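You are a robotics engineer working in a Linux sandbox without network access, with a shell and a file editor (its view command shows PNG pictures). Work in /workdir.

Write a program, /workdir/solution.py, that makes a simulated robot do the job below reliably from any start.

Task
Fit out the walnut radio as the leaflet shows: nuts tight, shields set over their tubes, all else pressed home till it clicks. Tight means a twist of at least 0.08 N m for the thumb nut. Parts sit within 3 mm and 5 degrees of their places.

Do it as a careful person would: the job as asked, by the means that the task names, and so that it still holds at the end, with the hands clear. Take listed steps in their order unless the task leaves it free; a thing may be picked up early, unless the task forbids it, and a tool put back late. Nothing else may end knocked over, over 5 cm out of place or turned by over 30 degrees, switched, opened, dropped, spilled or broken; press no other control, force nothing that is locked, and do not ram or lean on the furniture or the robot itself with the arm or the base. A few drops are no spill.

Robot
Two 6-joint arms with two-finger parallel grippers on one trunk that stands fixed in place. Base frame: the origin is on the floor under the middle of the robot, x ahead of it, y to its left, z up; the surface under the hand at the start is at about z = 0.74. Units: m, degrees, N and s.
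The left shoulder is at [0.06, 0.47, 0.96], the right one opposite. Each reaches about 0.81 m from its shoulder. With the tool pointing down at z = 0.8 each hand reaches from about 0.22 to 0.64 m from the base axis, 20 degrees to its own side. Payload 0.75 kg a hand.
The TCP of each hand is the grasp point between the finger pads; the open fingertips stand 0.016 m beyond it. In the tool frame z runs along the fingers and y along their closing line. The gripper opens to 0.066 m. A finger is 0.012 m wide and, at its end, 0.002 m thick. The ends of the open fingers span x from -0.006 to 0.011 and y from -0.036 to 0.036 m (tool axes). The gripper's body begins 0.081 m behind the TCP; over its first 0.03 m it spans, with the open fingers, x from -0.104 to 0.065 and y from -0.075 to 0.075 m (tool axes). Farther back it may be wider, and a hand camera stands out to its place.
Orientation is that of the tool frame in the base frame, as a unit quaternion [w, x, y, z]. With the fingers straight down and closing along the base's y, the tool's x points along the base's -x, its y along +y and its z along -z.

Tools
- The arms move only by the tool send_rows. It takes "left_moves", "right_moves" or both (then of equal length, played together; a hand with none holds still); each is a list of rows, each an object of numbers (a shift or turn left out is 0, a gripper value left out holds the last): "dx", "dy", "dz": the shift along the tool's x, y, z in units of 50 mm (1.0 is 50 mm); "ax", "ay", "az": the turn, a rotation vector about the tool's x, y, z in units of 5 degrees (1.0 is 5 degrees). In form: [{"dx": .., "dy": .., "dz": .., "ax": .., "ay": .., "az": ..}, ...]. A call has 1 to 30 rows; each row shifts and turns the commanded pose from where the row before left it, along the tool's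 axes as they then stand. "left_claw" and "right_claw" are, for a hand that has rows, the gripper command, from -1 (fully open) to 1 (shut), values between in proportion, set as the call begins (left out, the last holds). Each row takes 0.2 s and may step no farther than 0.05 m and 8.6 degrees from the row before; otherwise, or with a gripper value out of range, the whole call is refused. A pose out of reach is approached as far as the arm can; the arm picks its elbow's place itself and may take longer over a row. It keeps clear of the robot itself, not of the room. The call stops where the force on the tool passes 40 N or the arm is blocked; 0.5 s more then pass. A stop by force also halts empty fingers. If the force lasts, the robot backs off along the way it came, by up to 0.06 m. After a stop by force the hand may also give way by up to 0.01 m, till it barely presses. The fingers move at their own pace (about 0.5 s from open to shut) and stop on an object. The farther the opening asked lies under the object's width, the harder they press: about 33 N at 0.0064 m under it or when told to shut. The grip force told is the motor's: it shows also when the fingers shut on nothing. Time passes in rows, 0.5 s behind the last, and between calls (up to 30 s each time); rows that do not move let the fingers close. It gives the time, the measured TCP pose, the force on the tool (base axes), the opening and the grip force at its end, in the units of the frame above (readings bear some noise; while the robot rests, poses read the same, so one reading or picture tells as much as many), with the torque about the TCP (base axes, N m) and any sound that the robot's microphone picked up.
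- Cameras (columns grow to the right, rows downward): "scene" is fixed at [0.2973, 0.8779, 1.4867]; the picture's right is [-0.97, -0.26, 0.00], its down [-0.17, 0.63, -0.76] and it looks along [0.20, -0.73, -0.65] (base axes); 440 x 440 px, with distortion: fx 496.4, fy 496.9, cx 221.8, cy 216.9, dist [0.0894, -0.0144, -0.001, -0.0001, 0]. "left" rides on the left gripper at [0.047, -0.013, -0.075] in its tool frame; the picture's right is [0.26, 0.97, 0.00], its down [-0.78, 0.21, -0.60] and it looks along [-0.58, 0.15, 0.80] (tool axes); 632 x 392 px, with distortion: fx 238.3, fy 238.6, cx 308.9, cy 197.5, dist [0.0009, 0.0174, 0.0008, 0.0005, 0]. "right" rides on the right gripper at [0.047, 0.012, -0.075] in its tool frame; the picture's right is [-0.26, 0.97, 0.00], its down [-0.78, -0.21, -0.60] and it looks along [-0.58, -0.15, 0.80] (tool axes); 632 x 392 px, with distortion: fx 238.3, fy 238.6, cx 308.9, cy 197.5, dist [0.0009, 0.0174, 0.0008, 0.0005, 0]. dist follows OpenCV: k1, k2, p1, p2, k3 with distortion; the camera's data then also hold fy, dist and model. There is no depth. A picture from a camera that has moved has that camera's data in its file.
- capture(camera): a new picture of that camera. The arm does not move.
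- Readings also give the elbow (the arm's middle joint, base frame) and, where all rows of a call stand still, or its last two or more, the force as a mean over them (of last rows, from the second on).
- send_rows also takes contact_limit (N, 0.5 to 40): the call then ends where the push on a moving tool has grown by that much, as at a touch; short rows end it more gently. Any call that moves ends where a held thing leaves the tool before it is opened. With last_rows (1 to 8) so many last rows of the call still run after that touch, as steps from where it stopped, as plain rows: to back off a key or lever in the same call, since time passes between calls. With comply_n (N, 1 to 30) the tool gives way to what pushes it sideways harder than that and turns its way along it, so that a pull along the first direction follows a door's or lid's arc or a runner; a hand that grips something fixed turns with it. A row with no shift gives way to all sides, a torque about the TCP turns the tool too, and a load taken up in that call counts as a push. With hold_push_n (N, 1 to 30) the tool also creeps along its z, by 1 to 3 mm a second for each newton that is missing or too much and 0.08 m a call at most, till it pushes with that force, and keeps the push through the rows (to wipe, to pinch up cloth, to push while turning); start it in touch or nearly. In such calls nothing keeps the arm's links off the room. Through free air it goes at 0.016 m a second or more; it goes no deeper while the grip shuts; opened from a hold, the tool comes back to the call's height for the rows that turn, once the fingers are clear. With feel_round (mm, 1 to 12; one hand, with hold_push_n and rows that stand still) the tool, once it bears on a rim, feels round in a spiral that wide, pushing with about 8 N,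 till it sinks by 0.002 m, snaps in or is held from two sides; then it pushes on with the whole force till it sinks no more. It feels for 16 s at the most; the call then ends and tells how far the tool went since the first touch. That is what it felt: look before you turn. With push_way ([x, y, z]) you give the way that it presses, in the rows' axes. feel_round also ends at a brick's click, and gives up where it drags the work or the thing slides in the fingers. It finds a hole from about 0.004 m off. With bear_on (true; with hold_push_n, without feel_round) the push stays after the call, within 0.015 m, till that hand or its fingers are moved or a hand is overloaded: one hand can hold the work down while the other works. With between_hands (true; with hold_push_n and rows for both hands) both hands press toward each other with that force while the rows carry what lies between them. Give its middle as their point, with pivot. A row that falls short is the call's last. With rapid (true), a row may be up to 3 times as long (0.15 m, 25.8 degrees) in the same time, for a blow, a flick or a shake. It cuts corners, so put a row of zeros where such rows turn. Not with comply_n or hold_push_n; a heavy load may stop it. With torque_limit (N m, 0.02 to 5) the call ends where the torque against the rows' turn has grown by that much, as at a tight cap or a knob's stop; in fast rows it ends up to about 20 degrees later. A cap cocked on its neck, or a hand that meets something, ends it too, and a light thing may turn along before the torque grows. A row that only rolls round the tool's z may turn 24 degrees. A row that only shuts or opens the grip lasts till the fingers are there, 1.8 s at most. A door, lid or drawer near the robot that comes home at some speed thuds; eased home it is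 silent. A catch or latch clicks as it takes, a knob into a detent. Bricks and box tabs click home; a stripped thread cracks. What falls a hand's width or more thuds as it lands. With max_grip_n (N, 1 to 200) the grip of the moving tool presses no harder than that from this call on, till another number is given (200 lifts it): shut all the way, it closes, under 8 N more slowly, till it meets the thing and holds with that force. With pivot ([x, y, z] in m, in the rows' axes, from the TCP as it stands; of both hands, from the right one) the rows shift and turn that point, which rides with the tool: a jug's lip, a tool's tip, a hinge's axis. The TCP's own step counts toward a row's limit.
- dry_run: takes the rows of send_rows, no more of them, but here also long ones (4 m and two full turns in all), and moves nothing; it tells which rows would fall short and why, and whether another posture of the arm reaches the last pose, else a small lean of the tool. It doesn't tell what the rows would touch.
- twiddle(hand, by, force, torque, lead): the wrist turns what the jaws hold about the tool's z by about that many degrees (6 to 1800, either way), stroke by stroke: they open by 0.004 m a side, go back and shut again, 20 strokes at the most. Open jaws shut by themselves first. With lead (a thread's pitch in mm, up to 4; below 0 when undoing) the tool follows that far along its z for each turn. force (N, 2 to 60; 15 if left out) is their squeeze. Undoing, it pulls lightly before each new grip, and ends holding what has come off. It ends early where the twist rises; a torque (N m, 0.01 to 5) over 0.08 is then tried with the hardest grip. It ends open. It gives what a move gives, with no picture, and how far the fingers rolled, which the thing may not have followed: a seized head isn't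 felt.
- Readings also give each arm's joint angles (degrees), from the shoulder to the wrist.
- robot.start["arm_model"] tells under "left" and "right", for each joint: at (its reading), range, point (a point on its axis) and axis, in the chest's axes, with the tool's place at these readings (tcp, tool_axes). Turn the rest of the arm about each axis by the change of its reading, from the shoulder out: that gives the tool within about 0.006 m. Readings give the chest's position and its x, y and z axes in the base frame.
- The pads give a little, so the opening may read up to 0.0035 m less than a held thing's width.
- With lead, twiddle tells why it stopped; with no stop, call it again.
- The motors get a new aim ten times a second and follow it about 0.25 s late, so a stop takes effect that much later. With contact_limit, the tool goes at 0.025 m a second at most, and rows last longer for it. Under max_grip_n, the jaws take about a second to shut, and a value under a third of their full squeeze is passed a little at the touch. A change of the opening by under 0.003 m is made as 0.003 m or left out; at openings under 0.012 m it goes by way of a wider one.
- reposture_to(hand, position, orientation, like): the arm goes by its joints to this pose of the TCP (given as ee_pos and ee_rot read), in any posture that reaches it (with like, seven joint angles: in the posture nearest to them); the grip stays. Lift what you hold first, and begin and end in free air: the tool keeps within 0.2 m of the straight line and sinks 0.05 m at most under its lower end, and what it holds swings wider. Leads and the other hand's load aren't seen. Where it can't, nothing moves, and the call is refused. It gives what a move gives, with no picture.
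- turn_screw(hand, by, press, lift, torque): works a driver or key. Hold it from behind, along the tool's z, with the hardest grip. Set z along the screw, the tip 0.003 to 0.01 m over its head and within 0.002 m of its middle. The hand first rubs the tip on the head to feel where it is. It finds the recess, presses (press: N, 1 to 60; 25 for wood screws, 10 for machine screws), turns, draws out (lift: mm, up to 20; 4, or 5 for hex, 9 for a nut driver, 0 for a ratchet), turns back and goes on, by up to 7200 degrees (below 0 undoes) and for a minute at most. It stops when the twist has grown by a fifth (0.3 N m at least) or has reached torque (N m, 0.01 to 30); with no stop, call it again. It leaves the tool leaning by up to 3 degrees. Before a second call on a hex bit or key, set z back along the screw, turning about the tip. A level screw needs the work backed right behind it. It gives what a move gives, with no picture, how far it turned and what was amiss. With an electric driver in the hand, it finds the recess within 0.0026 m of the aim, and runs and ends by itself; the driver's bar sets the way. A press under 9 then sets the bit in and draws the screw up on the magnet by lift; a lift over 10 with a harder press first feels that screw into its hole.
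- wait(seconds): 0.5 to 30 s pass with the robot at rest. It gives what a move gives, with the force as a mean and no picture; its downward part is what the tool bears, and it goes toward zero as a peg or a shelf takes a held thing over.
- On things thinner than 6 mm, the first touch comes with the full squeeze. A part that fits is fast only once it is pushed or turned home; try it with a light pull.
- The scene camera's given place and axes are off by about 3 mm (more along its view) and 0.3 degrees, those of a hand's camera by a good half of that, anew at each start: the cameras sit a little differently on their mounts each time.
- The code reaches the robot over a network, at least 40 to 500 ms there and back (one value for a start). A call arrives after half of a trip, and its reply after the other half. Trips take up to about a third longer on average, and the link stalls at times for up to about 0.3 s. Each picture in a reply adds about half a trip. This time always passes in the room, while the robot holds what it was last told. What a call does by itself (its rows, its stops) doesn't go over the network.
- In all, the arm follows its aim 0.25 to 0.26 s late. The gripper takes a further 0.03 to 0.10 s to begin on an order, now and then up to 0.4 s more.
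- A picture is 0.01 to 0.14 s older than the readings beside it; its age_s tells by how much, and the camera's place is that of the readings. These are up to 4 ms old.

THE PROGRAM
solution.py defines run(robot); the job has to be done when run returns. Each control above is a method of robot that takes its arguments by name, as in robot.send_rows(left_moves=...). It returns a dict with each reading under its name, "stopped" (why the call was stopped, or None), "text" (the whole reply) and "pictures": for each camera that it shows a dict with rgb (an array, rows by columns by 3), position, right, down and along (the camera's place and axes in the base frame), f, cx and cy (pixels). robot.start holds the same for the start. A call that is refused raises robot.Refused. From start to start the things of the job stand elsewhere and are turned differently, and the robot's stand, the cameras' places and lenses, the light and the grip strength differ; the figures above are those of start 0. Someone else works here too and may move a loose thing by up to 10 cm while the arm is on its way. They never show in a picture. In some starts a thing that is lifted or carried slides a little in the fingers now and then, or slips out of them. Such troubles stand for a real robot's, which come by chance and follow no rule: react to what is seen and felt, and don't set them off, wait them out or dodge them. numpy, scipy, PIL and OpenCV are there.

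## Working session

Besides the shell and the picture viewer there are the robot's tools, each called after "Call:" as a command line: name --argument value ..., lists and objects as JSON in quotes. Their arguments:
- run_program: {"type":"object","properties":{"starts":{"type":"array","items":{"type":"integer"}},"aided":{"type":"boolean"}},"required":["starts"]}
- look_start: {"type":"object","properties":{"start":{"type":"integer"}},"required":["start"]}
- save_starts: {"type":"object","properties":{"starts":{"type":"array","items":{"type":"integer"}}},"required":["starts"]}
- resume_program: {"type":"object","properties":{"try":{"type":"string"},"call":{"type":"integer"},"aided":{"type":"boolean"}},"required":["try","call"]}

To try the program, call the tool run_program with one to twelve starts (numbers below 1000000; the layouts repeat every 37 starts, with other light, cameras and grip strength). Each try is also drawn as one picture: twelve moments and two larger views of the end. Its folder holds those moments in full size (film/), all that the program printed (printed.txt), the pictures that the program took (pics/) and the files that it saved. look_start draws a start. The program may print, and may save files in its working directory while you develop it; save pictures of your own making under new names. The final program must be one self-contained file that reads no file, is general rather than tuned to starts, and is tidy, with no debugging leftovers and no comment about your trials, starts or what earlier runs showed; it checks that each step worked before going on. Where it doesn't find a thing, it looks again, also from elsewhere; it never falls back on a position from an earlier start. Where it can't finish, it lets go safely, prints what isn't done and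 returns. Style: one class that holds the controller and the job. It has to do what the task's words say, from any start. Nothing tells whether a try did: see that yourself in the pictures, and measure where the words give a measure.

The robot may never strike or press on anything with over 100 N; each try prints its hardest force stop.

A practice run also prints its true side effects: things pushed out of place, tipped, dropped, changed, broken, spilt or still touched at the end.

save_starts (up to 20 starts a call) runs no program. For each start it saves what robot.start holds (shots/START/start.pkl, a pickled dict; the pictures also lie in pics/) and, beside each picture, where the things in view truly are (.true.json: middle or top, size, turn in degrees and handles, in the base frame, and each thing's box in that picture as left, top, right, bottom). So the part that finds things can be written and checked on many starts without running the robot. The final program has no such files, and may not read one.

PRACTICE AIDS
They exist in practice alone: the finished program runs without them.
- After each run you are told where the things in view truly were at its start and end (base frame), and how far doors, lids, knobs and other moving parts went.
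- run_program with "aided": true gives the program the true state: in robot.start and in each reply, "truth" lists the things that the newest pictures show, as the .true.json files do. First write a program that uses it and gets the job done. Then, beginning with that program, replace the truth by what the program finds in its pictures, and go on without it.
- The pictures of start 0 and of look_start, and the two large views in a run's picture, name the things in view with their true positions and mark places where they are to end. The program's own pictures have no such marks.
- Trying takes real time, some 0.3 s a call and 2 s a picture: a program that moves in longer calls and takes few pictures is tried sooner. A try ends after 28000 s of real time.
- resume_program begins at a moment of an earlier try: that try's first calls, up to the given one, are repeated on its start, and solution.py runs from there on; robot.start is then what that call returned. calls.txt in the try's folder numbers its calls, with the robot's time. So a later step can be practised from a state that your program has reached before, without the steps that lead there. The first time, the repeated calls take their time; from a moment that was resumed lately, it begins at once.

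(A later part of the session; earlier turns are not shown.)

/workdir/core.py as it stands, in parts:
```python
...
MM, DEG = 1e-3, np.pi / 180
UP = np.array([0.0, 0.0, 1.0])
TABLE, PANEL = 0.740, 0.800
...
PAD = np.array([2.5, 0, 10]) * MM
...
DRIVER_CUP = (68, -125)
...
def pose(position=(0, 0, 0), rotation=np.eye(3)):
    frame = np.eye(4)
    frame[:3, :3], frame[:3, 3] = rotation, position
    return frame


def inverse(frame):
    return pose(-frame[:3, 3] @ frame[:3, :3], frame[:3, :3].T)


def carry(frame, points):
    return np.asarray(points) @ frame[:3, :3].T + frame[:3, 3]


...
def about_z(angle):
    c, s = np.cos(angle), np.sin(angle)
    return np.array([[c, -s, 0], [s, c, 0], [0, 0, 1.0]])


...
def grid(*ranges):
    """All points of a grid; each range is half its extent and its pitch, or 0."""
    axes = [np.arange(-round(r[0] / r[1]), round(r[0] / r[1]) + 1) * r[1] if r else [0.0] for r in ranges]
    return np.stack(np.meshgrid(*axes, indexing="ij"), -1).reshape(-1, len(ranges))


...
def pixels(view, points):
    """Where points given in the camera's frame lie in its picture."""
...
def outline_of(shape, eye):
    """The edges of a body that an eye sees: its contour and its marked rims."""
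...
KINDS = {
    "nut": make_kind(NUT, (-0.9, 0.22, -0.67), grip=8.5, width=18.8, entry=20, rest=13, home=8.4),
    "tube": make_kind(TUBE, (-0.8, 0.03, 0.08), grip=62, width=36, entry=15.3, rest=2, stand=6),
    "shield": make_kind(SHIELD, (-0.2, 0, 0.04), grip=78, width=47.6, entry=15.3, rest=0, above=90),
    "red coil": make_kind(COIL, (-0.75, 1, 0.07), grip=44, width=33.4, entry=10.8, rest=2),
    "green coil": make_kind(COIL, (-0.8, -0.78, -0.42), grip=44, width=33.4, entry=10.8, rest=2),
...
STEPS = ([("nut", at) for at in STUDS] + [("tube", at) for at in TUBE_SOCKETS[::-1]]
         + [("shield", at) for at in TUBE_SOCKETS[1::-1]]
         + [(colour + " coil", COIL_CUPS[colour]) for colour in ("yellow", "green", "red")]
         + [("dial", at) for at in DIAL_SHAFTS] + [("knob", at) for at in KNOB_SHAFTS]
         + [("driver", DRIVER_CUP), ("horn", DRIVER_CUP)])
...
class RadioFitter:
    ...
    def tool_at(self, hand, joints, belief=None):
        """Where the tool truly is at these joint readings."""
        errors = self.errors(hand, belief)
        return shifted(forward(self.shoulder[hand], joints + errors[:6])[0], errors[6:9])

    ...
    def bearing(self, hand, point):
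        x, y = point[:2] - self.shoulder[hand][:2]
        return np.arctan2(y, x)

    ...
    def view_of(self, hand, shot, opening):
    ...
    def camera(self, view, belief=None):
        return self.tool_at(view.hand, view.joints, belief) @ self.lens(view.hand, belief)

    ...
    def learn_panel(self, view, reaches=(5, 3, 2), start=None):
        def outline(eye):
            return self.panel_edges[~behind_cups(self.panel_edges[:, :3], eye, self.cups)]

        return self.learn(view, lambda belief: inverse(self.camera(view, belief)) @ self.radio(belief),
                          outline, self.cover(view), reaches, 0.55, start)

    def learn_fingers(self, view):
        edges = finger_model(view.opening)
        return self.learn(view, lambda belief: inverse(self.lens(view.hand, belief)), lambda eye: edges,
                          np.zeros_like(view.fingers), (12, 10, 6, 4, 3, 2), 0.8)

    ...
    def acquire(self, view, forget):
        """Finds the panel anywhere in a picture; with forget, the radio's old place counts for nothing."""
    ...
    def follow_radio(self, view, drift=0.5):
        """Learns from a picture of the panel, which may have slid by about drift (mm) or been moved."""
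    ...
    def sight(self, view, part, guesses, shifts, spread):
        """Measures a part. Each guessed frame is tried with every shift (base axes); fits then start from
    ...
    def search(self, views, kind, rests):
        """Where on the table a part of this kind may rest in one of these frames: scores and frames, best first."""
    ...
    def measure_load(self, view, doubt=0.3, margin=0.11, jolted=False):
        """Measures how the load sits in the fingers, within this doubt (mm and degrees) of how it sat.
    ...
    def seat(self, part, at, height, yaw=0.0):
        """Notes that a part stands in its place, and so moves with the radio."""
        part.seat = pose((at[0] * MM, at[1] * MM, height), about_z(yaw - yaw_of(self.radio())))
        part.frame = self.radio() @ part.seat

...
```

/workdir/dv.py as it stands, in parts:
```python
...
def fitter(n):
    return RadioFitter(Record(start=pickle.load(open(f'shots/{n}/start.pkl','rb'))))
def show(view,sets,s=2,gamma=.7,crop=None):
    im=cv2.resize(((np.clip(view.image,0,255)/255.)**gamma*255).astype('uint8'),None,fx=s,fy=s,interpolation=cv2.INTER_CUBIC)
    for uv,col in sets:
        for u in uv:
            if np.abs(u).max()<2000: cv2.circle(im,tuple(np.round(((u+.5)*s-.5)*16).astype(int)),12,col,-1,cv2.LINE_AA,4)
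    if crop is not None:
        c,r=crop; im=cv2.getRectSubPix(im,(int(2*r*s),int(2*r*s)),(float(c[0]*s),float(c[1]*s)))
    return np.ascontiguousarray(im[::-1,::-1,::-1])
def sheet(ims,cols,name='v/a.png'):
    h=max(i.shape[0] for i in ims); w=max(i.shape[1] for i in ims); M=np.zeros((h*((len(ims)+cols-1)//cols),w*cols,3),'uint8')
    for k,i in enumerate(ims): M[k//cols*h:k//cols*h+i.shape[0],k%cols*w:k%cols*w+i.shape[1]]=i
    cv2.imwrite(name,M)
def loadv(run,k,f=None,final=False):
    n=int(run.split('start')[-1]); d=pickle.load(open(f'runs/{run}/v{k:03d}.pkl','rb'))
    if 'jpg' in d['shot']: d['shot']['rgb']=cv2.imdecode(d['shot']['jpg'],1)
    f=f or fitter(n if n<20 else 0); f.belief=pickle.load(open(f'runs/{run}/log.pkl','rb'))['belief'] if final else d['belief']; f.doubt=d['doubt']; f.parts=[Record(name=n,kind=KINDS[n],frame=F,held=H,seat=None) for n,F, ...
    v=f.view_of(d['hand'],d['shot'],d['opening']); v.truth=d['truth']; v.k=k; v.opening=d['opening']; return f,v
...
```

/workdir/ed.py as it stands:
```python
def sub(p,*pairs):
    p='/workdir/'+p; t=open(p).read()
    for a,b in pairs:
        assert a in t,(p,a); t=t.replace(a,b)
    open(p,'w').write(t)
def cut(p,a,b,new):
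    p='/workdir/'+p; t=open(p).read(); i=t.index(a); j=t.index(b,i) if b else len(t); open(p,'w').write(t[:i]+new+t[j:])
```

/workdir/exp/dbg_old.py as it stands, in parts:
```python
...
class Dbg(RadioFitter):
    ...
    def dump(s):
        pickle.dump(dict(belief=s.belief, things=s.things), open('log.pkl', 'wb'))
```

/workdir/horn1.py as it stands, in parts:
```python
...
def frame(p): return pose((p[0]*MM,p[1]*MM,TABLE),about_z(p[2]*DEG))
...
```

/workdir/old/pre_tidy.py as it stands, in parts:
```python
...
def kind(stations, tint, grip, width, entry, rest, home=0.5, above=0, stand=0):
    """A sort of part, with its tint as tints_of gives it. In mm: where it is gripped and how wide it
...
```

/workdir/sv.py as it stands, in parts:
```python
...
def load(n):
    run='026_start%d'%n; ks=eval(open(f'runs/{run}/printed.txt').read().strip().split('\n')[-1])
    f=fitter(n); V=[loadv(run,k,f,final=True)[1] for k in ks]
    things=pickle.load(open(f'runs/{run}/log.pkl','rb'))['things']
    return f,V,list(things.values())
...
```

```bash
cd /workdir && cat > t45.py <<'E'
import cv2,numpy as np,sys,glob
ims=[]
for a in sys.argv[2:]:
    r,k=a.split(':'); f=glob.glob(f'runs/{r}/pics/{int(k):03d}_*.png')[0]
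    im=cv2.imread(f)[::-1,::-1]; im=((im/255.)**.6*255).astype('uint8').copy(); cv2.putText(im,a,(5,18),0,.6,(0,255,255),2); ims.append(im)
c=int(sys.argv[1]); ims+=[ims[0]*0]*(-len(ims)%c)
cv2.imwrite('v/a.png',np.vstack([np.hstack(ims[k:k+c]) for k in range(0,len(ims),c)]))
E
python3 t45.py 2 050_start34:748 050_start61:698 050_start58:771 050_start58:781 050_start58:849 050_start58:931
```

```text
(no output)
```

View /workdir/v/a.png

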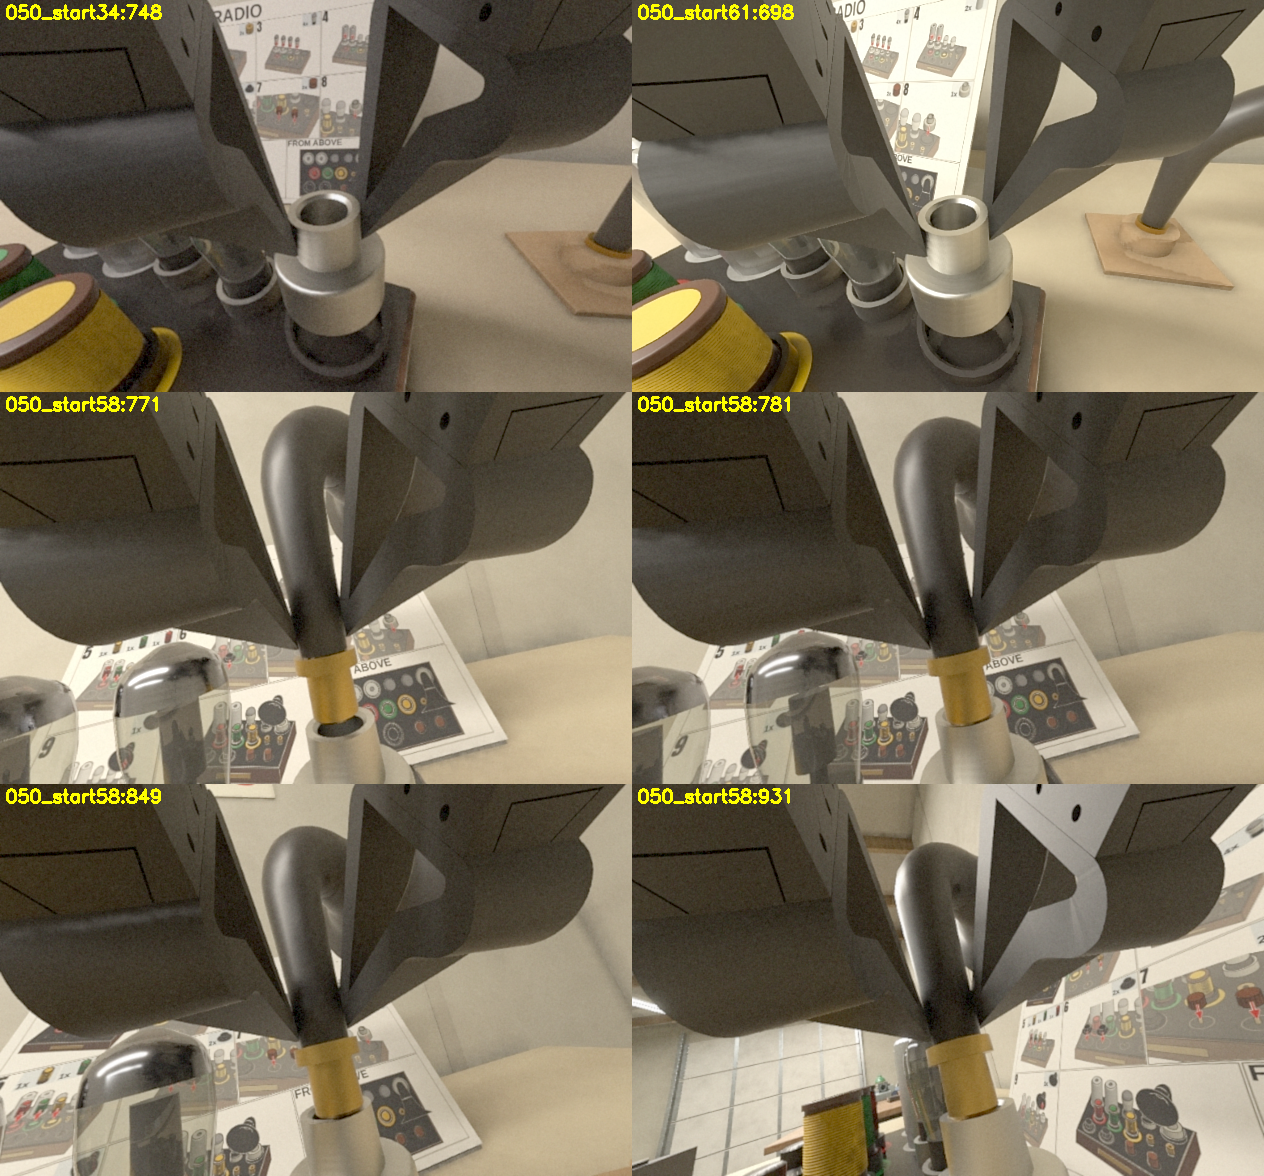

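```bash
cd /workdir && for r in runs/0{36,37,39,40,44}_*; do echo -n "$(basename $r):$(grep -c 'LOWER horn' $r/log.txt) "; done; echo; python3 - <<'E'
import glob,json,os,numpy as np
for r in sorted(glob.glob('/workdir/runs/045_*')+glob.glob('/workdir/runs/050_*')):
    fs=sorted(glob.glob(r+'/pics/*.json'),key=lambda f:int(os.path.basename(f).split('_')[0]))[-70:]
    J=[json.load(open(f)) for f in fs if 'scene' not in f]
    # looks between the horn's pick-up and the first look from above
    k=[i for i,j in enumerate(J) if j['position'][2]>1.05 and 0.3<j['position'][0]<.55 and -.3<j['position'][1]<-.1 and j['along'][2]>-.8]
    n=sum(1 for j in J if j['along'][2]>-.08 and j['position'][2]>.85 and j['position'][2]<.95)
    print(os.path.basename(r),n,end='; ')
E
grep -A28 "STEP 16" runs/044_start79/log.txt | tail -16 | cut -c1-220
```

```text
036_start10:1 036_start11:1 036_start12:1 036_start13:2 036_start16:5 036_start17:1 036_start6:2 036_start9:1 037_start1:4 037_start16:4 037_start18:1 037_start19:1 037_start37:4 037_start39:1 037_start40:1 037_start44:1 037_start47:1 037_start51:1 037_start52:2 037_start53:2 039_start2:4 039_start38:2 039_start41:1 039_start42:1 039_start43:42 039_start45:1 039_start46:1 039_start48:1 039_start49:2 039_start7:0 039_start76:1 039_start81:4 040_start43:1 040_start45:1 040_start50:0 040_start54:1 040_start55:1 040_start56:1 040_start7:1 040_start74:1 040_start76:1 040_start77:1 040_start80:2 040_start84:1 044_start75:2 044_start78:1 044_start79:1 044_start82:1 044_start83:1 044_start85:1 044_start86:1 044_start87:1 044_start88:1 044_start89:1 044_start90:10 044_start91:1 
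045_start20 6; 045_start21 0; 045_start22 11; 045_start23 4; 045_start24 4; 045_start25 6; 045_start26 12; 045_start27 6; 045_start28 10; 045_start29 0; 045_start30 4; 045_start31 9; 050_start32 4; 050_start33 8; 050_start34 6; 050_start35 7; 050_start36 13; 050_start57 8; 050_start58 34; 050_start59 10; 050_start60 5; 050_start61 4; 050_start62 7; 050_start63 16;  784    dq [-10 -30  49 -21 -36  27] [ 14  22 -43 -21  29  -1]
 785    dq [ 20   6   4 -14   7  15] [  4  18 -44 -19  27  -3]
 786    dq [ -8  12 -16 -41   4  67] [  9  13 -38 -12  26 -11]
 787    dq [ -5  11 -15   4  -1  13] [ 11   7 -32 -13  26 -13]
 787  settled in 4 [-0.4 -0.8  0.4] [-1.3  1.3 -0.7] [ 1.7 -0.3  0.5] [ 0.7  0.1 -0.2]
 788  pushed 0.1 [ 0.4 -0.1 45.4 -0.3 -0.2] F[1 1 3] T-0.17 w20.1 g33
 789  pushed 0.1 [-1.7 -0.9 39.3 -0.1  0.1] F[-3 -4 -1] T0.14 w20.1 g33
 789 LOWER horn [0. 0.] True
 790  pushed 0.3 [ 0.1  0.  32.9 -0.1  0.1] F[-4 -4  2] T-0.07 w20.1 g33
 791  v211 horn HELD w0.60 sc0.38 sh0.46 d[-0.1 -0.1  0. ] lean[-0.4  0. ] yaw -20.9 | w0.68 sc0.43 sh0.50 d[ 2.1 -0.   0.2] lean[-3.5  0.2] yaw -21.1
 792  pushed 2 [ 0.2  0.1 32.4 -0.3 -0.2] F[-2 -2  2] T0.03 w20.1 g33
 796  panel v212 True 0.76 n122 tool shift [-0.2  0.1  0.1]
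 796  v212 horn  w1.16 sc0.68 sh0.82 d[-1.7 -1.5 -0.6] lean[0.4 1. ] yaw -23.5
 796 STROKE 203.4561263410456 [ 45. -55.  55.]
 798  v213 horn  w0.97 sc0.61 sh0.66 d[-1.3  1.8  1.4] lean[-0.  -0.7] yaw -23.5
 800  v214 horn  w0.94 sc0.60 sh0.67 d[0.1 0.2 0.1] lean[-0.1 -0.7] yaw -23.5
```

```bash
cd /workdir && cat src/[a-y]_*.py > core.py && cat > t46.py <<'E'
from dv import *
import re,os,sys
from multiprocessing import Pool
jobs=[]
for r in sorted(glob.glob('runs/0[34][0-9]_*')):
    if not '036'<=r[5:8]<='044' or not os.path.exists(r+'/log.txt'): continue
    last=None; n=0
    for l in open(r+'/log.txt'):
        m=re.search(r' v(\d+) horn HELD',l)
        if m: last=int(m[1])
        m=re.search(r'LOWER horn \[(.*)\] (\w+)',l)
        if m and os.path.exists(r+'/v%03d.pkl'%last) and n<12: jobs.append((r[5:],last,np.array(m[1].split(),float),m[2])); n+=1
def one(j):
    f,v=loadv(*j[:2]); d=[p for p in f.parts if p.name=='driver'][0]
    fit=f.sight(v,d,[d.frame],grid((3*MM,MM),(3*MM,MM),(2*MM,MM)),[2*MM,2*MM,2*MM,.5*DEG,.5*DEG,1e-4])
    top=.046*UP; e=(carry(fit.frame,top)-carry(d.frame,top))*1e3
    T=f.tool_at(v.hand,v.joints); head=np.arctan2(T[1,2],T[0,2]); b=f.bearing(v.hand,d.frame[:3,3])
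    return j,e@about_z(b),np.degrees(head-b),fit.score,fit.share,fit.expected,np.sqrt(np.diag(fit.spread))[:3]*1e3
if __name__=='__main__':
    np.set_printoptions(precision=1)
    with Pool(2) as p:
        for j,e,sw,sc,sh,n,sd in p.map(one,jobs,4): print(j[0],j[1],j[3][0],j[2],'driver off',e,'sw %.0f sc %.2f sh %.2f n%d'%(sw,sc,sh,n))
E
OMP_NUM_THREADS=1 python3 t46.py > t46.txt; wc -l t46.txt; grep -E "^04|039" t46.txt
```

```text
101 t46.txt
039_start2 207 F [0. 0.] driver off [ 1.1  1.  -0.6] sw -45 sc 0.55 sh 0.68 n123
039_start2 208 F [0. 0.] driver off [ 0.9  1.  -0.6] sw -45 sc 0.59 sh 0.80 n115
039_start2 209 F [-1.2  0. ] driver off [ 0.8  1.  -0.3] sw -45 sc 0.60 sh 0.72 n130
039_start2 210 T [1.2 0. ] driver off [ 1.   1.  -0.6] sw -45 sc 0.60 sh 0.76 n116
039_start38 212 F [0. 0.] driver off [1.3 0.1 0.1] sw -35 sc 0.63 sh 0.85 n130
039_start38 213 T [0. 0.] driver off [1.4 0.4 0.3] sw -35 sc 0.56 sh 0.72 n108
039_start41 191 T [0. 0.] driver off [ 0.2 -0.6  1.4] sw 34 sc 0.61 sh 0.83 n129
039_start42 191 T [0. 0.] driver off [ 0.8 -0.8  0.9] sw -31 sc 0.56 sh 0.71 n149
039_start43 214 F [0. 0.] driver off [ 1.   0.2 -0.1] sw 29 sc 0.57 sh 0.79 n131
039_start43 215 F [0. 0.] driver off [ 0.4 -0.  -0.6] sw 29 sc 0.57 sh 0.74 n135
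039_start43 216 F [-1.2  0. ] driver off [ 0.6  0.3 -0.6] sw 29 sc 0.56 sh 0.66 n136
039_start43 217 F [1.2 0. ] driver off [ 0.2  0.2 -0.5] sw 29 sc 0.54 sh 0.76 n133
039_start43 218 F [0. 1.] driver off [ 0.2 -0.  -0.5] sw 29 sc 0.56 sh 0.69 n136
039_start43 219 F [ 0. -1.] driver off [-0.   0.  -0.4] sw 29 sc 0.58 sh 0.75 n135
039_start43 222 F [0. 1.] driver off [ 0.5  0.1 -0.5] sw 28 sc 0.58 sh 0.80 n128
039_start43 223 F [ 0. -1.] driver off [-0.1 -0.2 -0.4] sw 29 sc 0.55 sh 0.70 n135
039_start43 224 F [-2.2  0.5] driver off [ 0.1 -0.2 -0.6] sw 29 sc 0.55 sh 0.67 n137
039_start43 225 F [ 2.2 -0.5] driver off [ 0.1  0.2 -0.2] sw 29 sc 0.53 sh 0.71 n136
039_start43 226 F [-1.2 -1.2] driver off [-0.   0.  -0.5] sw 29 sc 0.54 sh 0.66 n137
039_start43 227 F [1.2 1.2] driver off [-0.3 -0.2 -0.3] sw 29 sc 0.55 sh 0.73 n126
039_start45 191 T [0. 0.] driver off [1.7 0.3 0.2] sw -36 sc 0.52 sh 0.77 n132
039_start46 194 T [0. 0.] driver off [ 1.3 -0.4  3.1] sw 35 sc 0.56 sh 0.75 n136
039_start48 191 T [0. 0.] driver off [ 0.5  0.2 -0.1] sw -35 sc 0.69 sh 0.91 n133
039_start49 193 F [0. 0.] driver off [-0.1  0.7  0.4] sw -30 sc 0.68 sh 0.88 n130
039_start49 194 T [0. 0.] driver off [-0.2  0.5  0.2] sw -30 sc 0.67 sh 0.85 n129
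039_start76 273 T [0. 0.] driver off [ 1.3  0.7 -0.6] sw -45 sc 0.54 sh 0.66 n131
039_start81 206 F [0. 0.] driver off [ 1.  -0.5  1. ] sw 40 sc 0.59 sh 0.76 n131
039_start81 207 F [0. 0.] driver off [ 0.  -0.6  0.7] sw 40 sc 0.55 sh 0.77 n110
039_start81 208 F [-1.2  0. ] driver off [-0.1 -0.4  0.6] sw 41 sc 0.53 sh 0.78 n118
039_start81 209 T [1.2 0. ] driver off [-0.2 -0.3  0.6] sw 40 sc 0.45 sh 0.65 n106
040_start43 190 T [0. 0.] driver off [ 0.8  0.8 -0.1] sw 34 sc 0.56 sh 0.79 n110
040_start45 191 T [0. 0.] driver off [1.8 0.1 0.4] sw -36 sc 0.59 sh 0.86 n128
040_start54 191 T [0. 0.] driver off [1.1 0.1 0.6] sw 44 sc 0.58 sh 0.81 n110
040_start55 205 T [0. 0.] driver off [ 1.1  0.5 -0.4] sw 30 sc 0.62 sh 0.81 n141
040_start56 191 T [0. 0.] driver off [0.8 0.7 0.6] sw 39 sc 0.58 sh 0.83 n109
040_start7 218 T [0. 0.] driver off [ 0.7 -0.9  1.4] sw 44 sc 0.68 sh 0.85 n107
040_start74 191 T [0. 0.] driver off [ 0.2 -0.2 -0. ] sw -41 sc 0.58 sh 0.89 n117
040_start76 200 T [0. 0.] driver off [ 1.1  0.7 -0.2] sw -46 sc 0.56 sh 0.72 n122
040_start77 195 T [0. 0.] driver off [0.9 0.5 0.5] sw 35 sc 0.54 sh 0.85 n105
040_start80 205 F [0. 0.] driver off [ 1.3  0.7 -0.2] sw 34 sc 0.60 sh 0.88 n130
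040_start80 206 T [0. 0.] driver off [ 0.7 -0.  -0.8] sw 34 sc 0.60 sh 0.79 n117
040_start84 193 T [0. 0.] driver off [ 0.3 -0.1  0.5] sw 29 sc 0.58 sh 0.89 n109
044_start75 207 F [0. 0.] driver off [1.  0.8 0.6] sw -41 sc 0.55 sh 0.79 n99
044_start75 208 T [0. 0.] driver off [1.7 0.1 0.1] sw -41 sc 0.53 sh 0.78 n82
044_start78 191 T [0. 0.] driver off [ 0.1 -0.1  2.2] sw 34 sc 0.63 sh 0.85 n107
044_start79 210 T [0. 0.] driver off [ 1.2 -0.6  0.3] sw -31 sc 0.55 sh 0.79 n128
044_start82 193 T [0. 0.] driver off [1.2 0.6 0.2] sw -41 sc 0.57 sh 0.83 n113
044_start83 221 T [0. 0.] driver off [ 1.3 -1.2  1.9] sw 39 sc 0.56 sh 0.86 n125
044_start85 193 T [0. 0.] driver off [0.8 0.3 0. ] sw -41 sc 0.66 sh 0.95 n111
044_start86 218 T [0. 0.] driver off [-0.   0.8  0.4] sw -31 sc 0.65 sh 0.84 n109
044_start87 190 T [0. 0.] driver off [0.  0.2 0.5] sw -32 sc 0.65 sh 0.84 n147
044_start88 193 T [0. 0.] driver off [ 0.3 -0.1  0.3] sw 1 sc 0.59 sh 0.71 n199
044_start89 207 T [0. 0.] driver off [0.4 0.3 0.1] sw -35 sc 0.60 sh 0.88 n114
044_start90 192 F [0. 0.] driver off [ 0.7 -0.8  0.2] sw -26 sc 0.66 sh 0.87 n139
044_start90 193 F [0. 0.] driver off [ 0.3 -0.4  0.5] sw -26 sc 0.63 sh 0.81 n141
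044_start90 194 F [-1.2  0. ] driver off [ 0.1 -0.4  0.6] sw -26 sc 0.66 sh 0.75 n150
044_start90 195 F [1.2 0. ] driver off [ 0.4 -0.7  0.5] sw -26 sc 0.68 sh 0.78 n156
044_start90 196 F [0. 1.] driver off [-0.3 -0.1  0.3] sw -26 sc 0.61 sh 0.63 n139
044_start90 197 F [ 0. -1.] driver off [ 0.6 -0.6  0.3] sw -26 sc 0.64 sh 0.73 n135
044_start90 200 F [0. 1.] driver off [ 0.5 -0.7  0.5] sw -26 sc 0.64 sh 0.92 n124
044_start90 201 F [ 0. -1.] driver off [ 0.4 -0.9  0.6] sw -26 sc 0.54 sh 0.78 n120
044_start90 202 F [-2.2  0.5] driver off [ 0.6 -0.7  0.5] sw -26 sc 0.55 sh 0.82 n121
044_start90 203 T [ 2.2 -0.5] driver off [ 0.9 -0.8  0.6] sw -26 sc 0.56 sh 0.87 n122
044_start91 205 T [0. 0.] driver off [0.9 0.2 0.1] sw 44 sc 0.50 sh 0.76 n127
```

```bash
cd /workdir && grep -A200 "STEP 16" runs/044_start90/log.txt | grep -E "HELD|pushed|LOWER|TAKE|settled" | cut -c1-200 | head -56; cat > t47.py <<'E'
from dv import *
import sys
ims=[]
for k in map(int,sys.argv[2].split(',')):
    f,v=loadv(sys.argv[1],k); h=f.load; f.measure_load(v,margin=.07,jolted=True); cam=inverse(f.camera(v)); sets=[]
    d=[p for p in f.parts if p.name=='driver'][0]
    for p,F,c in ((h,f.tool_at(v.hand,v.joints)@h.held,(0,255,0)),(d,d.frame,(255,0,0))):
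        G=cam@F; e=outline_of(p.kind.shape,inverse(G)[:3,3]); sets.append((pixels(v,carry(G,e[:,:3])),c))
    c=pixels(v,carry(cam@f.tool_at(v.hand,v.joints)@h.held,(0,0,.012)))
    ims.append(show(v,sets,s=3,crop=(c,70)))
    t=[x for x in v.truth if x['name']=='horn']; print(k,t[0].get('tilt') if t else None)
sheet(ims,3)
E
python3 t47.py 044_start90 192,193,194,196,200,203
```

```text
 729 TAKE horn right [ 699. -206.  746.] cost 9.8 tilt 56 swing -35 rise 0
 738  settled in 3 [-1.   1.1 -0.6] [ 0.1  1.  -1.8] [ 0.5  0.5 -1.2]
 741  v189 horn HELD w0.86 sc0.58 sh0.56 d[ 0.3 -0.4  0.1] lean[ 0.9 -1.3] yaw -52.9 | w0.86 sc0.58 sh0.56 d[ 0.5 -0.4  0. ] lean[ 0.8 -1.2] yaw -52.9
 743  v190 horn HELD w0.82 sc0.54 sh0.56 d[ 0.  0. -0.] lean[ 0.1 -0.1] yaw -23.6 | w0.84 sc0.57 sh0.55 d[ 0.4  0.1 -0.1] lean[ 0.1 -0. ] yaw -21.7
 745  v191 horn HELD w0.82 sc0.53 sh0.59 d[-0.1 -0.  -0. ] lean[ 0.1 -0.1] yaw -24.0 | w0.83 sc0.54 sh0.60 d[-0.2 -0.   0. ] lean[ 0.1 -0.1] yaw -23.8
 747  v192 horn HELD w0.79 sc0.52 sh0.56 d[ 0.  0. -0.] lean[-0.1 -0.2] yaw -24.0 | w0.82 sc0.55 sh0.57 d[ 0.6  0.1 -0.1] lean[-0.5 -0.3] yaw -23.3
 750  settled in 3 [-0.1  1.4  1.1] [ 0.1 -0.8 -0.3] [ 0.1 -0.1 -0.1]
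 751  pushed 0.1 [ 0.4  0.3 45.4 -0.4 -0.1] F[2 2 3] T-0.16 w19.4 g33
 752  pushed 0.1 [-0.3 -0.1 44.5 -0.4 -0.6] F[-3 -4  3] T0.11 w19.4 g33
 752 LOWER horn [0. 0.] False
 754  v193 horn HELD w0.60 sc0.43 sh0.38 d[-0.1  0.  -0.1] lean[-0.5  0.1] yaw -23.8 | w0.79 sc0.53 sh0.54 d[3.1 0.6 0.1] lean[-4.  -0.8] yaw -23.3
 755  settled in 1 [-0.4  0.1  0.3]
 756  pushed 0.1 [ 0.9  0.5 45.4 -0.4 -0.5] F[9 9 1] T-0.08 w19.4 g33
 757  pushed 0.1 [-0.1 -0.8 44.9 -0.4 -0.5] F[-1 -2  3] T0.10 w19.4 g33
 757 LOWER horn [0. 0.] False
 759  v194 horn HELD w0.70 sc0.48 sh0.46 d[-0.1  0.   0. ] lean[-0.3 -0. ] yaw -23.2 | w0.82 sc0.52 sh0.62 d[2.1 0.6 0. ] lean[-2.9 -0.8] yaw -21.6
 763  settled in 4 [ 1.  -1.5  4.2] [ 0.3  0.1 -2.2] [-0.1 -0.5 -2.8] [-0.4 -0.7 -1.8]
 764  pushed 0.1 [-0.1  0.4 46.  -0.5 -0.3] F[8 9 0] T-0.07 w19.4 g34
 765  pushed 0.1 [-0.9  1.2 45.7 -0.7 -0.8] F[-4 -4  4] T0.05 w19.4 g33
 765 LOWER horn [-1.2  0. ] False
 767  v195 horn HELD w0.57 sc0.42 sh0.29 d[-0.1 -0.2 -0.3] lean[-0.1 -0.4] yaw -21.8 | w0.73 sc0.50 sh0.51 d[-1.8 -0.4  0.2] lean[2.7 0.2] yaw -22.4
 773  settled in 6 [ 1.4 -0.1 -3.1] [ 0.5  0.2 -3. ] [ 0.3 -1.  -2.8] [-1.1  1.5 -2.5] [-0.4  1.6 -0.5] [ 0.6  0.2 -0.5]
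 774  pushed 0.1 [ 0.4  0.8 45.7 -0.3 -0.3] F[10 11 -1] T-0.04 w19.4 g33
 775  pushed 0.1 [-0.4  1.8 45.7 -0.1 -0.5] F[-3 -4  2] T0.08 w19.4 g33
 775 LOWER horn [1.2 0. ] False
 777  v196 horn HELD w0.49 sc0.39 sh0.21 d[-0.1 -0.2  0.3] lean[0.7 0.2] yaw -22.1 | w0.78 sc0.53 sh0.52 d[-5.8 -1.2  1. ] lean[7.6 1.8] yaw -21.8
 778  settled in 1 [-0.5  0.  -1.3]
 779  pushed 0.1 [-0.1  1.2 46.7 -0.5 -0.1] F[3 4 1] T-0.11 w19.4 g33
 780  pushed 0.1 [-1.8  2.3 46.7 -0.3 -0.7] F[-4 -4  1] T-0.04 w19.4 g33
 780 LOWER horn [0. 1.] False
 782  v197 horn HELD w0.76 sc0.53 sh0.43 d[ 0.2 -0.2  0. ] lean[0.9 0.1] yaw -21.5 | w0.81 sc0.53 sh0.53 d[ 0.1 -0.3 -0.1] lean[1.8 0.4] yaw -20.5
 783  settled in 1 [ 0.  -0.5 -1.6]
 784  pushed 0.1 [ 1.   0.  46.4 -0.6 -0.3] F[0 0 3] T0.02 w19.4 g33
 785  pushed 0.1 [ 0.3 -0.7 46.6 -0.6 -0.4] F[ 0 -1  1] T-0.09 w19.4 g33
 785 LOWER horn [ 0. -1.] False
 790  v198 horn HELD w0.69 sc0.52 sh0.35 d[-0.  -0.   0.2] lean[1.3 0. ] yaw -21.4 | w0.87 sc0.56 sh0.57 d[-3.  -0.6  0.3] lean[3.7 0.6] yaw -21.9
 792  v199 horn HELD w0.86 sc0.56 sh0.55 d[ 0.  0. -0.] lean[ 0.2 -0.6] yaw -21.7 | w0.87 sc0.56 sh0.57 d[-0.1  0.  -0. ] lean[ 0.2 -0.6] yaw -20.9
 794  v200 horn HELD w0.84 sc0.55 sh0.54 d[ 0.1 -0.  -0. ] lean[ 0.1 -0.2] yaw -21.3 | w0.84 sc0.56 sh0.57 d[ 0.9  0.1 -0.1] lean[-0.3 -0.2] yaw -20.9
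 796  settled in 2 [-0.8 -1.4 -1.4] [-0.2 -0.2 -1.5]
 797  pushed 0.1 [-0.1  2.1 47.  -0.5 -0.6] F[2 3 5] T-0.16 w19.4 g33
 798  pushed 0.1 [ 0.3  1.9 46.6 -0.5 -1. ] F[-4 -2  5] T-0.02 w19.4 g33
 798 LOWER horn [0. 1.] False
 800  v201 horn HELD w0.80 sc0.55 sh0.51 d[ 0.2 -0.1  0.2] lean[1.1 0.1] yaw -21.6 | w0.87 sc0.55 sh0.61 d[-2.6 -0.6  0.2] lean[2.9 0.6] yaw -21.2
 804  settled in 4 [-0.5  1.3 -1.4] [ 0.5  1.2 -0. ] [ 0.3  0.9 -0.2] [-0.   0.4 -1.5]
 805  pushed 0.1 [ 1.3 -0.2 46.9 -0.8 -0.3] F[1 1 3] T-0.12 w19.4 g33
 806  pushed 0.1 [ 0.5 -1.3 47.1 -0.4 -0.3] F[-5 -5  4] T-0.11 w19.4 g32
 806 LOWER horn [ 0. -1.] False
 808  v202 horn HELD w0.76 sc0.56 sh0.41 d[-0.  -0.3  0.2] lean[1.1 0.7] yaw -21.6 | w0.85 sc0.58 sh0.54 d[-2.5 -0.7  0.2] lean[2.9 1.3] yaw -21.3
 811  settled in 3 [-0.2  1.  -0.3] [-0.   1.  -0.1] [-0.2  0.6 -0.2]
 812  pushed 0.1 [-2.  -1.  47.3 -0.5 -0.1] F[1 1 4] T0.14 w19.4 g33
 813  pushed 0.1 [-2.9 -1.5 47.4 -0.7 -0.2] F[-2 -1  4] T-0.08 w19.4 g33
 813 LOWER horn [-2.2  0.5] False
 815  v203 horn HELD w0.81 sc0.57 sh0.46 d[-0.2 -0.1  0.1] lean[ 0.5 -0. ] yaw -20.8 | w0.84 sc0.56 sh0.59 d[-1.6 -0.3  0.1] lean[ 1.2 -0.1] yaw -20.6
 820  settled in 5 [-0.9 -1.6  1.1] [ 0.8 -1.5  1.3] [ 1.4 -0.8  1.8] [1.4 0.7 2.4] [ 0.1 -0.3 -0.9]
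 821  pushed 0.1 [ 3.1  1.3 44.8 -0.6 -0.3] F[1 0 3] T0.04 w19.4 g33
 822  pushed 0.1 [ 0.8 -0.1 36.8  0.2 -0. ] F[-3 -5  1] T0.14 w19.4 g33
192 None
193 None
194 None
196 None
200 None
203 None
```

View /workdir/v/a.png

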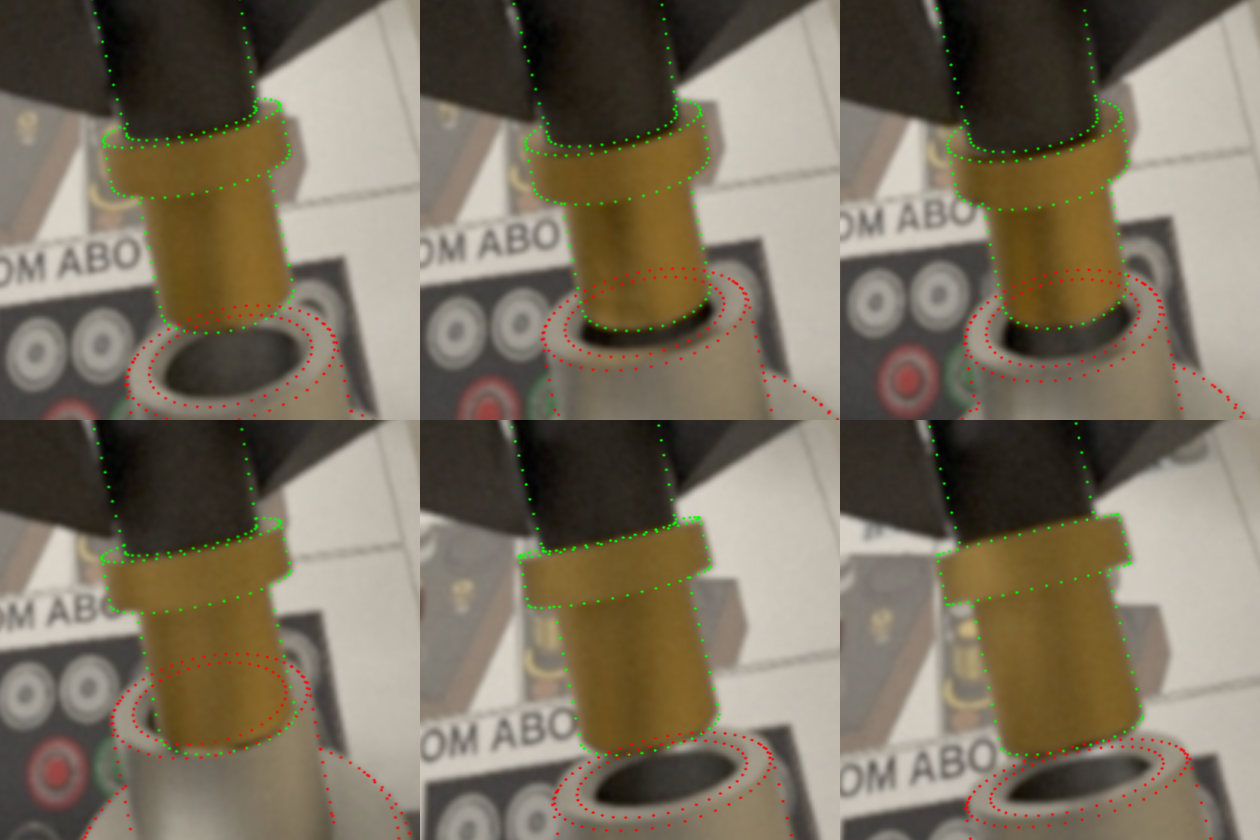

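```bash
cd /workdir && cat > t48.py <<'E'
from dv import *
import re,os,sys
from multiprocessing import Pool
jobs=[]
num=lambda s:np.array(re.findall(r'-?[\d.]+',s),float)
for r in sorted(glob.glob('runs/0[34][0-9]_*')):
    if not '036'<=r[5:8]<='044' or not os.path.exists(r+'/log.txt'): continue
    L=open(r+'/log.txt').read().split('\n'); last=None; tries=0
    for i,l in enumerate(L):
        m=re.search(r' v(\d+) horn HELD',l)
        if m: last=int(m[1])
        if 'LOWER horn' in l: tries+=1
        if re.search(r'LOWER horn .* True',l):
            nxt=[int(re.search(r' v(\d+) horn HELD',x)[1]) for x in L[i:i+6] if 'horn HELD' in x]
            if nxt and os.path.exists(r+'/v%03d.pkl'%last): jobs.append((r[5:],last,nxt[0],tries))
            break
def one(j):
    out=[]
    for k in j[1:3]:
        f,v=loadv(j[0],k); d=[p for p in f.parts if p.name=='driver'][0]
        f.measure_load(v,margin=.05); T=f.tool_at(v.hand,v.joints); H=T@f.load.held
        fit=f.sight(v,d,[d.frame],grid((3*MM,MM),(3*MM,MM),(2*MM,MM)),[2*MM,2*MM,2*MM,.5*DEG,.5*DEG,1e-4])
        top=.046*UP; head=about_z(np.arctan2(T[1,2],T[0,2])); b=about_z(f.bearing(v.hand,d.frame[:3,3]))
        e=(carry(fit.frame,top)-carry(d.frame,top))*1e3
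        hh=carry(H,(0,0,max(0,PANEL+.043-H[2,3])))-carry(d.frame,top)
        out+=[e@head,hh@head*1e3,e@b,hh@b*1e3]
    return j,np.array(out)
if __name__=='__main__':
    np.set_printoptions(precision=2)
    with Pool(2) as p: R=p.map(one,jobs,4)
    pickle.dump(R,open('t48.pkl','wb')); A=np.array([r[1] for r in R]); print(len(A))
    for n,k in (('driver before (heading)',0),('driver after',4),('horn in bore',5),('driver before (bearing)',2),('driver after',6),('horn in bore',7)): print(n,np.median(A[:,k],0),A[:,k].std(0))
    print('in bore minus driver before',np.median(A[:,5]-A[:,0],0),(A[:,5]-A[:,0]).std(0),'after',np.median(A[:,5]-A[:,4],0),(A[:,5]-A[:,4]).std(0))
    for j,a in R:
        if j[3]>1: print(j,a[0],a[4],a[5])
E
OMP_NUM_THREADS=1 python3 t48.py
```

```text
54
driver before (heading) [0.48 0.01 0.21] [0.49 0.75 0.85]
driver after [-0.02  0.13 -0.3 ] [0.64 0.79 0.58]
horn in bore [ 0.24 -0.01 -3.51] [3.07 1.71 0.15]
driver before (bearing) [0.73 0.18 0.21] [0.53 0.5  0.85]
driver after [ 0.27  0.2  -0.3 ] [0.61 0.78 0.58]
horn in bore [ 0.42 -0.14 -3.51] [2.06 2.78 0.15]
in bore minus driver before [-0.25 -0.14 -3.73] [3.08 1.62 0.88] after [ 0.38 -0.12 -3.2 ] [3.24 1.58 0.61]
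('036_start13', 208, 209, 2) [0.24 0.43 0.03] [-0.08 -0.29 -0.37] [-0.36 -0.5  -3.5 ]
('036_start16', 214, 215, 5) [ 0.49 -0.32  0.05] [-0.05 -0.08 -0.46] [ 0.09 -0.47 -3.5 ]
('036_start6', 193, 194, 2) [ 1.   -0.25 -1.16] [ 0.91 -0.12 -1.18] [ 0.63 -0.01 -3.52]
('037_start1', 215, 216, 2) [ 0.96  1.31 -0.04] [ 0.97  1.08 -0.42] [ 1.74  1.56 -2.86]
('037_start16', 194, 195, 4) [0.24 0.19 0.12] [-3.01  1.66 -0.09] [ 1.49 -0.17 -3.52]
('037_start37', 195, 196, 4) [ 0.47 -0.26  0.1 ] [ 0.01 -0.17 -0.09] [ 0.39 -0.69 -3.5 ]
('037_start52', 225, 226, 2) [ 0.83  0.41 -0.12] [ 0.31  0.64 -0.36] [-1.04  1.12 -3.5 ]
('037_start53', 193, 194, 2) [ 0.66 -0.21 -0.37] [ 0.06  0.15 -0.29] [ 0.98  0.03 -3.5 ]
('039_start2', 210, 211, 4) [-0.01  1.44 -0.57] [-0.59  1.57 -1.19] [ 0.57  0.9  -3.5 ]
('039_start38', 213, 214, 2) [1.04 1.12 0.22] [ 0.28  1.09 -0.47] [-0.19  0.66 -3.5 ]
('039_start43', 248, 249, 27) [ 0.3   0.08 -0.88] [ 0.79 -0.18 -0.82] [-21.56 -11.67  -2.64]
('039_start49', 194, 195, 2) [-0.38  0.34  0.21] [-1.12  0.76 -0.23] [ 0.05  0.41 -3.51]
('039_start81', 209, 210, 4) [-0.38 -0.09  0.61] [-0.63 -0.07  0.36] [-0.6  -0.21 -3.5 ]
('040_start80', 206, 207, 2) [ 0.53 -0.37 -0.81] [ 0.78 -0.16 -1.21] [-0.2   0.05 -3.52]
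('044_start75', 208, 209, 2) [0.94 1.19 0.21] [ 0.44  1.19 -0.85] [ 0.67  1.   -3.51]
('044_start90', 203, 204, 10) [ 1.13 -0.34  0.63] [-0.03  0.23  0.39] [ 2.   -0.59 -3.51]
```

```bash
cd /workdir && python3 - <<'E'
import pickle,numpy as np
np.set_printoptions(precision=2,suppress=True)
R=pickle.load(open('t48.pkl','rb')); A=np.array([r[1] for r in R if abs(r[1][5][0])<5])
mad=lambda x:1.48*np.median(np.abs(x-np.median(x,0)),0)
for g in (0,.5,.75,1): d=(A[:,5]-g*A[:,0])[:,:2]; print(g,np.median(d,0),mad(d),np.sqrt((d**2).mean(0)))
E
cat > t49.py <<'E'
from dv import *
import os
run='runs/050_start58/pics/'
F=fitter(0)
def view(k,opening):
    f=glob.glob(run+'%03d_*.json'%k)[0]; j=json.load(open(f)); j['rgb']=cv2.imread(f[:-4]+'png')[...,::-1]; hand=f[:-5].split('_')[-1]
    F.hand=hand; return F.view_of(hand,j,opening)
ks=sorted(int(os.path.basename(f).split('_')[0]) for f in glob.glob(run+'*_right.json'))
print(ks[:8])
print(F.acquire(view(ks[1],.066),True).share,[F.learn_panel(view(k,.066),(10,8,5,3,2)).share for k in ks[2:4]],F.learn_fingers(view(ks[4],.066)).share)
for name,at in STEPS[:15]:
    p=Record(name=name,kind=KINDS[name],frame=None,seat=None); F.parts.append(p); F.seat(p,at,p.kind.home)
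for k in (722,734,736,738,754): F.follow_radio(view(k,.028),2)
d=Record(name='driver',kind=KINDS['driver'],frame=None,seat=None); F.parts.append(d); F.seat(d,DRIVER_CUP,d.kind.home)
h=Record(name='horn',kind=KINDS['horn'],frame=None,seat=None); F.parts.append(h); F.load=h
v=view(767,.0196); T=F.tool_at('right',v.joints); h.held=inverse(T)@pose(carry(T,PAD)-.036*UP)
fit=F.sight(v,h,[pose(carry(T,PAD)-.036*UP,about_z(y*DEG)) for y in range(-180,180,5)],grid((4*MM,MM),0,(4*MM,MM))@T[:3,:3].T,[2*MM]*3+[2*DEG]*3); h.held=inverse(T)@fit.frame; print(fit.worth)
np.set_printoptions(precision=1)
for k in [k for k in ks if 767<=k<=950]:
    v=view(k,.0196); r=F.measure_load(v,margin=.07); T=F.tool_at('right',v.joints); H=T@h.held
    fit=F.sight(v,d,[d.frame],grid((4*MM,MM),(4*MM,MM),(4*MM,MM)),[2*MM,2*MM,2*MM,.5*DEG,.5*DEG,1e-4])
    head=about_z(np.arctan2(T[1,2],T[0,2])); top=.046*UP
    print(k,'w%.2f'%r.worth,'lean',np.degrees(H[:3,2]@head)[:2],'driver %.2f'%(fit.score+fit.share),(carry(fit.frame,top)-carry(d.frame,top))@head*1e3,'foot-driver',(H[:3,3]-carry(fit.frame,top))@head*1e3)
E
python3 t49.py
```

```text
0 [ 0.38 -0.01] [0.84 0.68] [0.9  0.67]
0.5 [ 0.03 -0.04] [0.83 0.43] [0.85 0.41]
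0.75 [-0.12 -0.09] [0.89 0.38] [0.88 0.37]
1 [-0.22 -0.13] [1.   0.53] [0.95 0.42]
[0, 25, 27, 30, 33, 37, 39, 42]
0.9154704944178629 [np.float64(0.8827014218009479), np.float64(0.8290398126463701)] 1.0Traceback (most recent call last):
  File "/workdir/t49.py", line 13, in <module>
    for k in (722,734,736,738,754): F.follow_radio(view(k,.028),2)
                                    ~~~~~~~~~~~~~~^^^^^^^^^^^^^^^^
  File "/workdir/core.py", line 861, in follow_radio
    raise RuntimeError("the radio isn't where it was")
RuntimeError: the radio isn't where it was
```

```bash
cd /workdir && python3 - <<'E'
from ed import *
sub('t49.py',("for k in (722,734,736,738,754): F.follow_radio(view(k,.028),2)","for k in (722,734,736,738,754):\n    F.doubt=F.doubt+np.diag(np.r_[np.zeros(30),2*MM,2*MM,.5*DEG]**2); print(k,F.learn_panel(view(k,.028),(12,10,8,5,3,2)).share)"))
E
python3 t49.py
```

```text
[0, 25, 27, 30, 33, 37, 39, 42]
0.9154704944178629 [np.float64(0.8827014218009479), np.float64(0.8290398126463701)] 1.0
722 0.7777777777777778
734 0.4715909090909091
736 0.47959183673469385
738 0.49214659685863876
754 0.4052631578947368
0.970761425436911
767 w0.97 lean [0.4 0.3] driver 1.58 [-0.5 -0.3  1.2] foot-driver [-2.4  1.2 22. ]
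769 w0.94 lean [-0.3 -0.2] driver 1.57 [-0.6 -0.6  1.2] foot-driver [ 0.5 -1.7 16.9]
771 w0.92 lean [-0.1  0.3] driver 1.52 [-0.2 -0.4  0.9] foot-driver [-1.3  0.8  4.5]
776 w0.89 lean [1.1 0.2] driver 1.45 [-0.2 -0.3  0.6] foot-driver [-2.4 -0.6 -0.4]
781 w0.93 lean [ 3.7 -0. ] driver 1.39 [-0.  -0.4  0.5] foot-driver [-6.2  0.7  0.2]
788 w0.92 lean [ 2.6 -0.1] driver 1.50 [-0.1 -0.3  1. ] foot-driver [-6.2 -0.2  3.9]
796 w0.90 lean [3.  0.1] driver 1.49 [-0.1 -0.4  0.9] foot-driver [-5.3 -0.1 -0. ]
805 w1.04 lean [3.1 0.4] driver 1.31 [ 0.4 -0.4  0.7] foot-driver [-4.   0.4  0.2]
815 w0.91 lean [-3.7 -0.6] driver 1.44 [ 0.2 -0.4  1.2] foot-driver [-0.2 -0.1 27.1]
817 w0.92 lean [ 0.7 -0.3] driver 1.56 [-0.4 -0.4  1.1] foot-driver [-3.  -0.1 11.2]
819 w0.93 lean [ 0.4 -0.3] driver 1.47 [-0.3 -0.4  1. ] foot-driver [-1.8  0.   4.9]
824 w0.88 lean [ 1.2 -0.1] driver 1.44 [-0.2 -0.5  0.7] foot-driver [-2.3  1.   0. ]
830 w0.89 lean [0.7 0.2] driver 1.48 [-0.  -0.5  0.5] foot-driver [-3.9  0.4  0.4]
835 w0.91 lean [0.8 0.2] driver 1.52 [-0.2 -0.5  0.9] foot-driver [-2.1 -1.6  5.2]
844 w0.90 lean [0.5 0.2] driver 1.46 [-0.1 -0.5  0.6] foot-driver [-1.4 -0.1  0.2]
849 w0.90 lean [1.2 0.4] driver 1.43 [-0.4 -0.6  0.8] foot-driver [-2.6 -1.5  0.9]
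861 w0.91 lean [1.3 0.1] driver 1.44 [-1.7 -0.4  1.7] foot-driver [-2.9 -0.4 23.1]
863 w0.96 lean [ 0.5 -0.9] driver 1.56 [-0.8 -0.4  1.3] foot-driver [-0.8  1.2 15.8]
865 w0.94 lean [ 0.3 -0.3] driver 1.55 [-0.4 -0.4  1.1] foot-driver [-2.4  1.2  6.6]
871 w0.91 lean [1.2 0. ] driver 1.37 [ 0.1 -0.8  0.8] foot-driver [-2.3 -1.4  0.5]
881 w0.82 lean [1.2 0.3] driver 1.36 [ 0.1 -0.6  0.8] foot-driver [-2.7 -0.3  0.4]
886 w0.86 lean [0.6 0.1] driver 1.41 [ 0.1 -0.6  0.8] foot-driver [-2.6  0.2  0.6]
891 w0.85 lean [0.4 0.1] driver 1.42 [-0.  -0.5  0.8] foot-driver [-2.5 -0.5  0.7]
896 w0.85 lean [ 0.7 -0. ] driver 1.31 [ 0.  -0.6  0.8] foot-driver [-1.1 -1.   0.8]
908 w0.90 lean [1.8 0.2] driver 0.58 [ 4.5 -2.3  4.3] foot-driver [-10.4   3.3  26.4]
910 w0.90 lean [ 1.7 -0.5] driver 1.48 [0.3 1.1 1.9] foot-driver [-3.8  2.6 10.6]
912 w0.90 lean [ 1.7 -0.2] driver 1.35 [1.2 0.8 1.5] foot-driver [-5.7  1.1  2.9]
919 w0.87 lean [ 1.7 -0.6] driver 1.21 [-0.   1.1  1.7] foot-driver [-2.9  1.3  0.1]
926 w0.88 lean [ 0.7 -0.5] driver 1.17 [1.2 0.8 1.4] foot-driver [-3.8  1.7  0.4]
931 w0.86 lean [ 1.2 -0.3] driver 1.18 [1.4 0.8 1.4] foot-driver [-3.9  1.5  0.4]
936 w0.89 lean [ 0.9 -0.3] driver 1.32 [1.  0.8 1.7] foot-driver [-2.7  2.3  2.8]
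941 w0.91 lean [ 0.8 -0.1] driver 1.31 [0.6 1.  1.9] foot-driver [-3.1  2.2  5.9]
950 w0.90 lean [-1.6  0.4] driver 1.20 [0.2 1.4 1.4] foot-driver [ -1.    0.3 -16.2]
```

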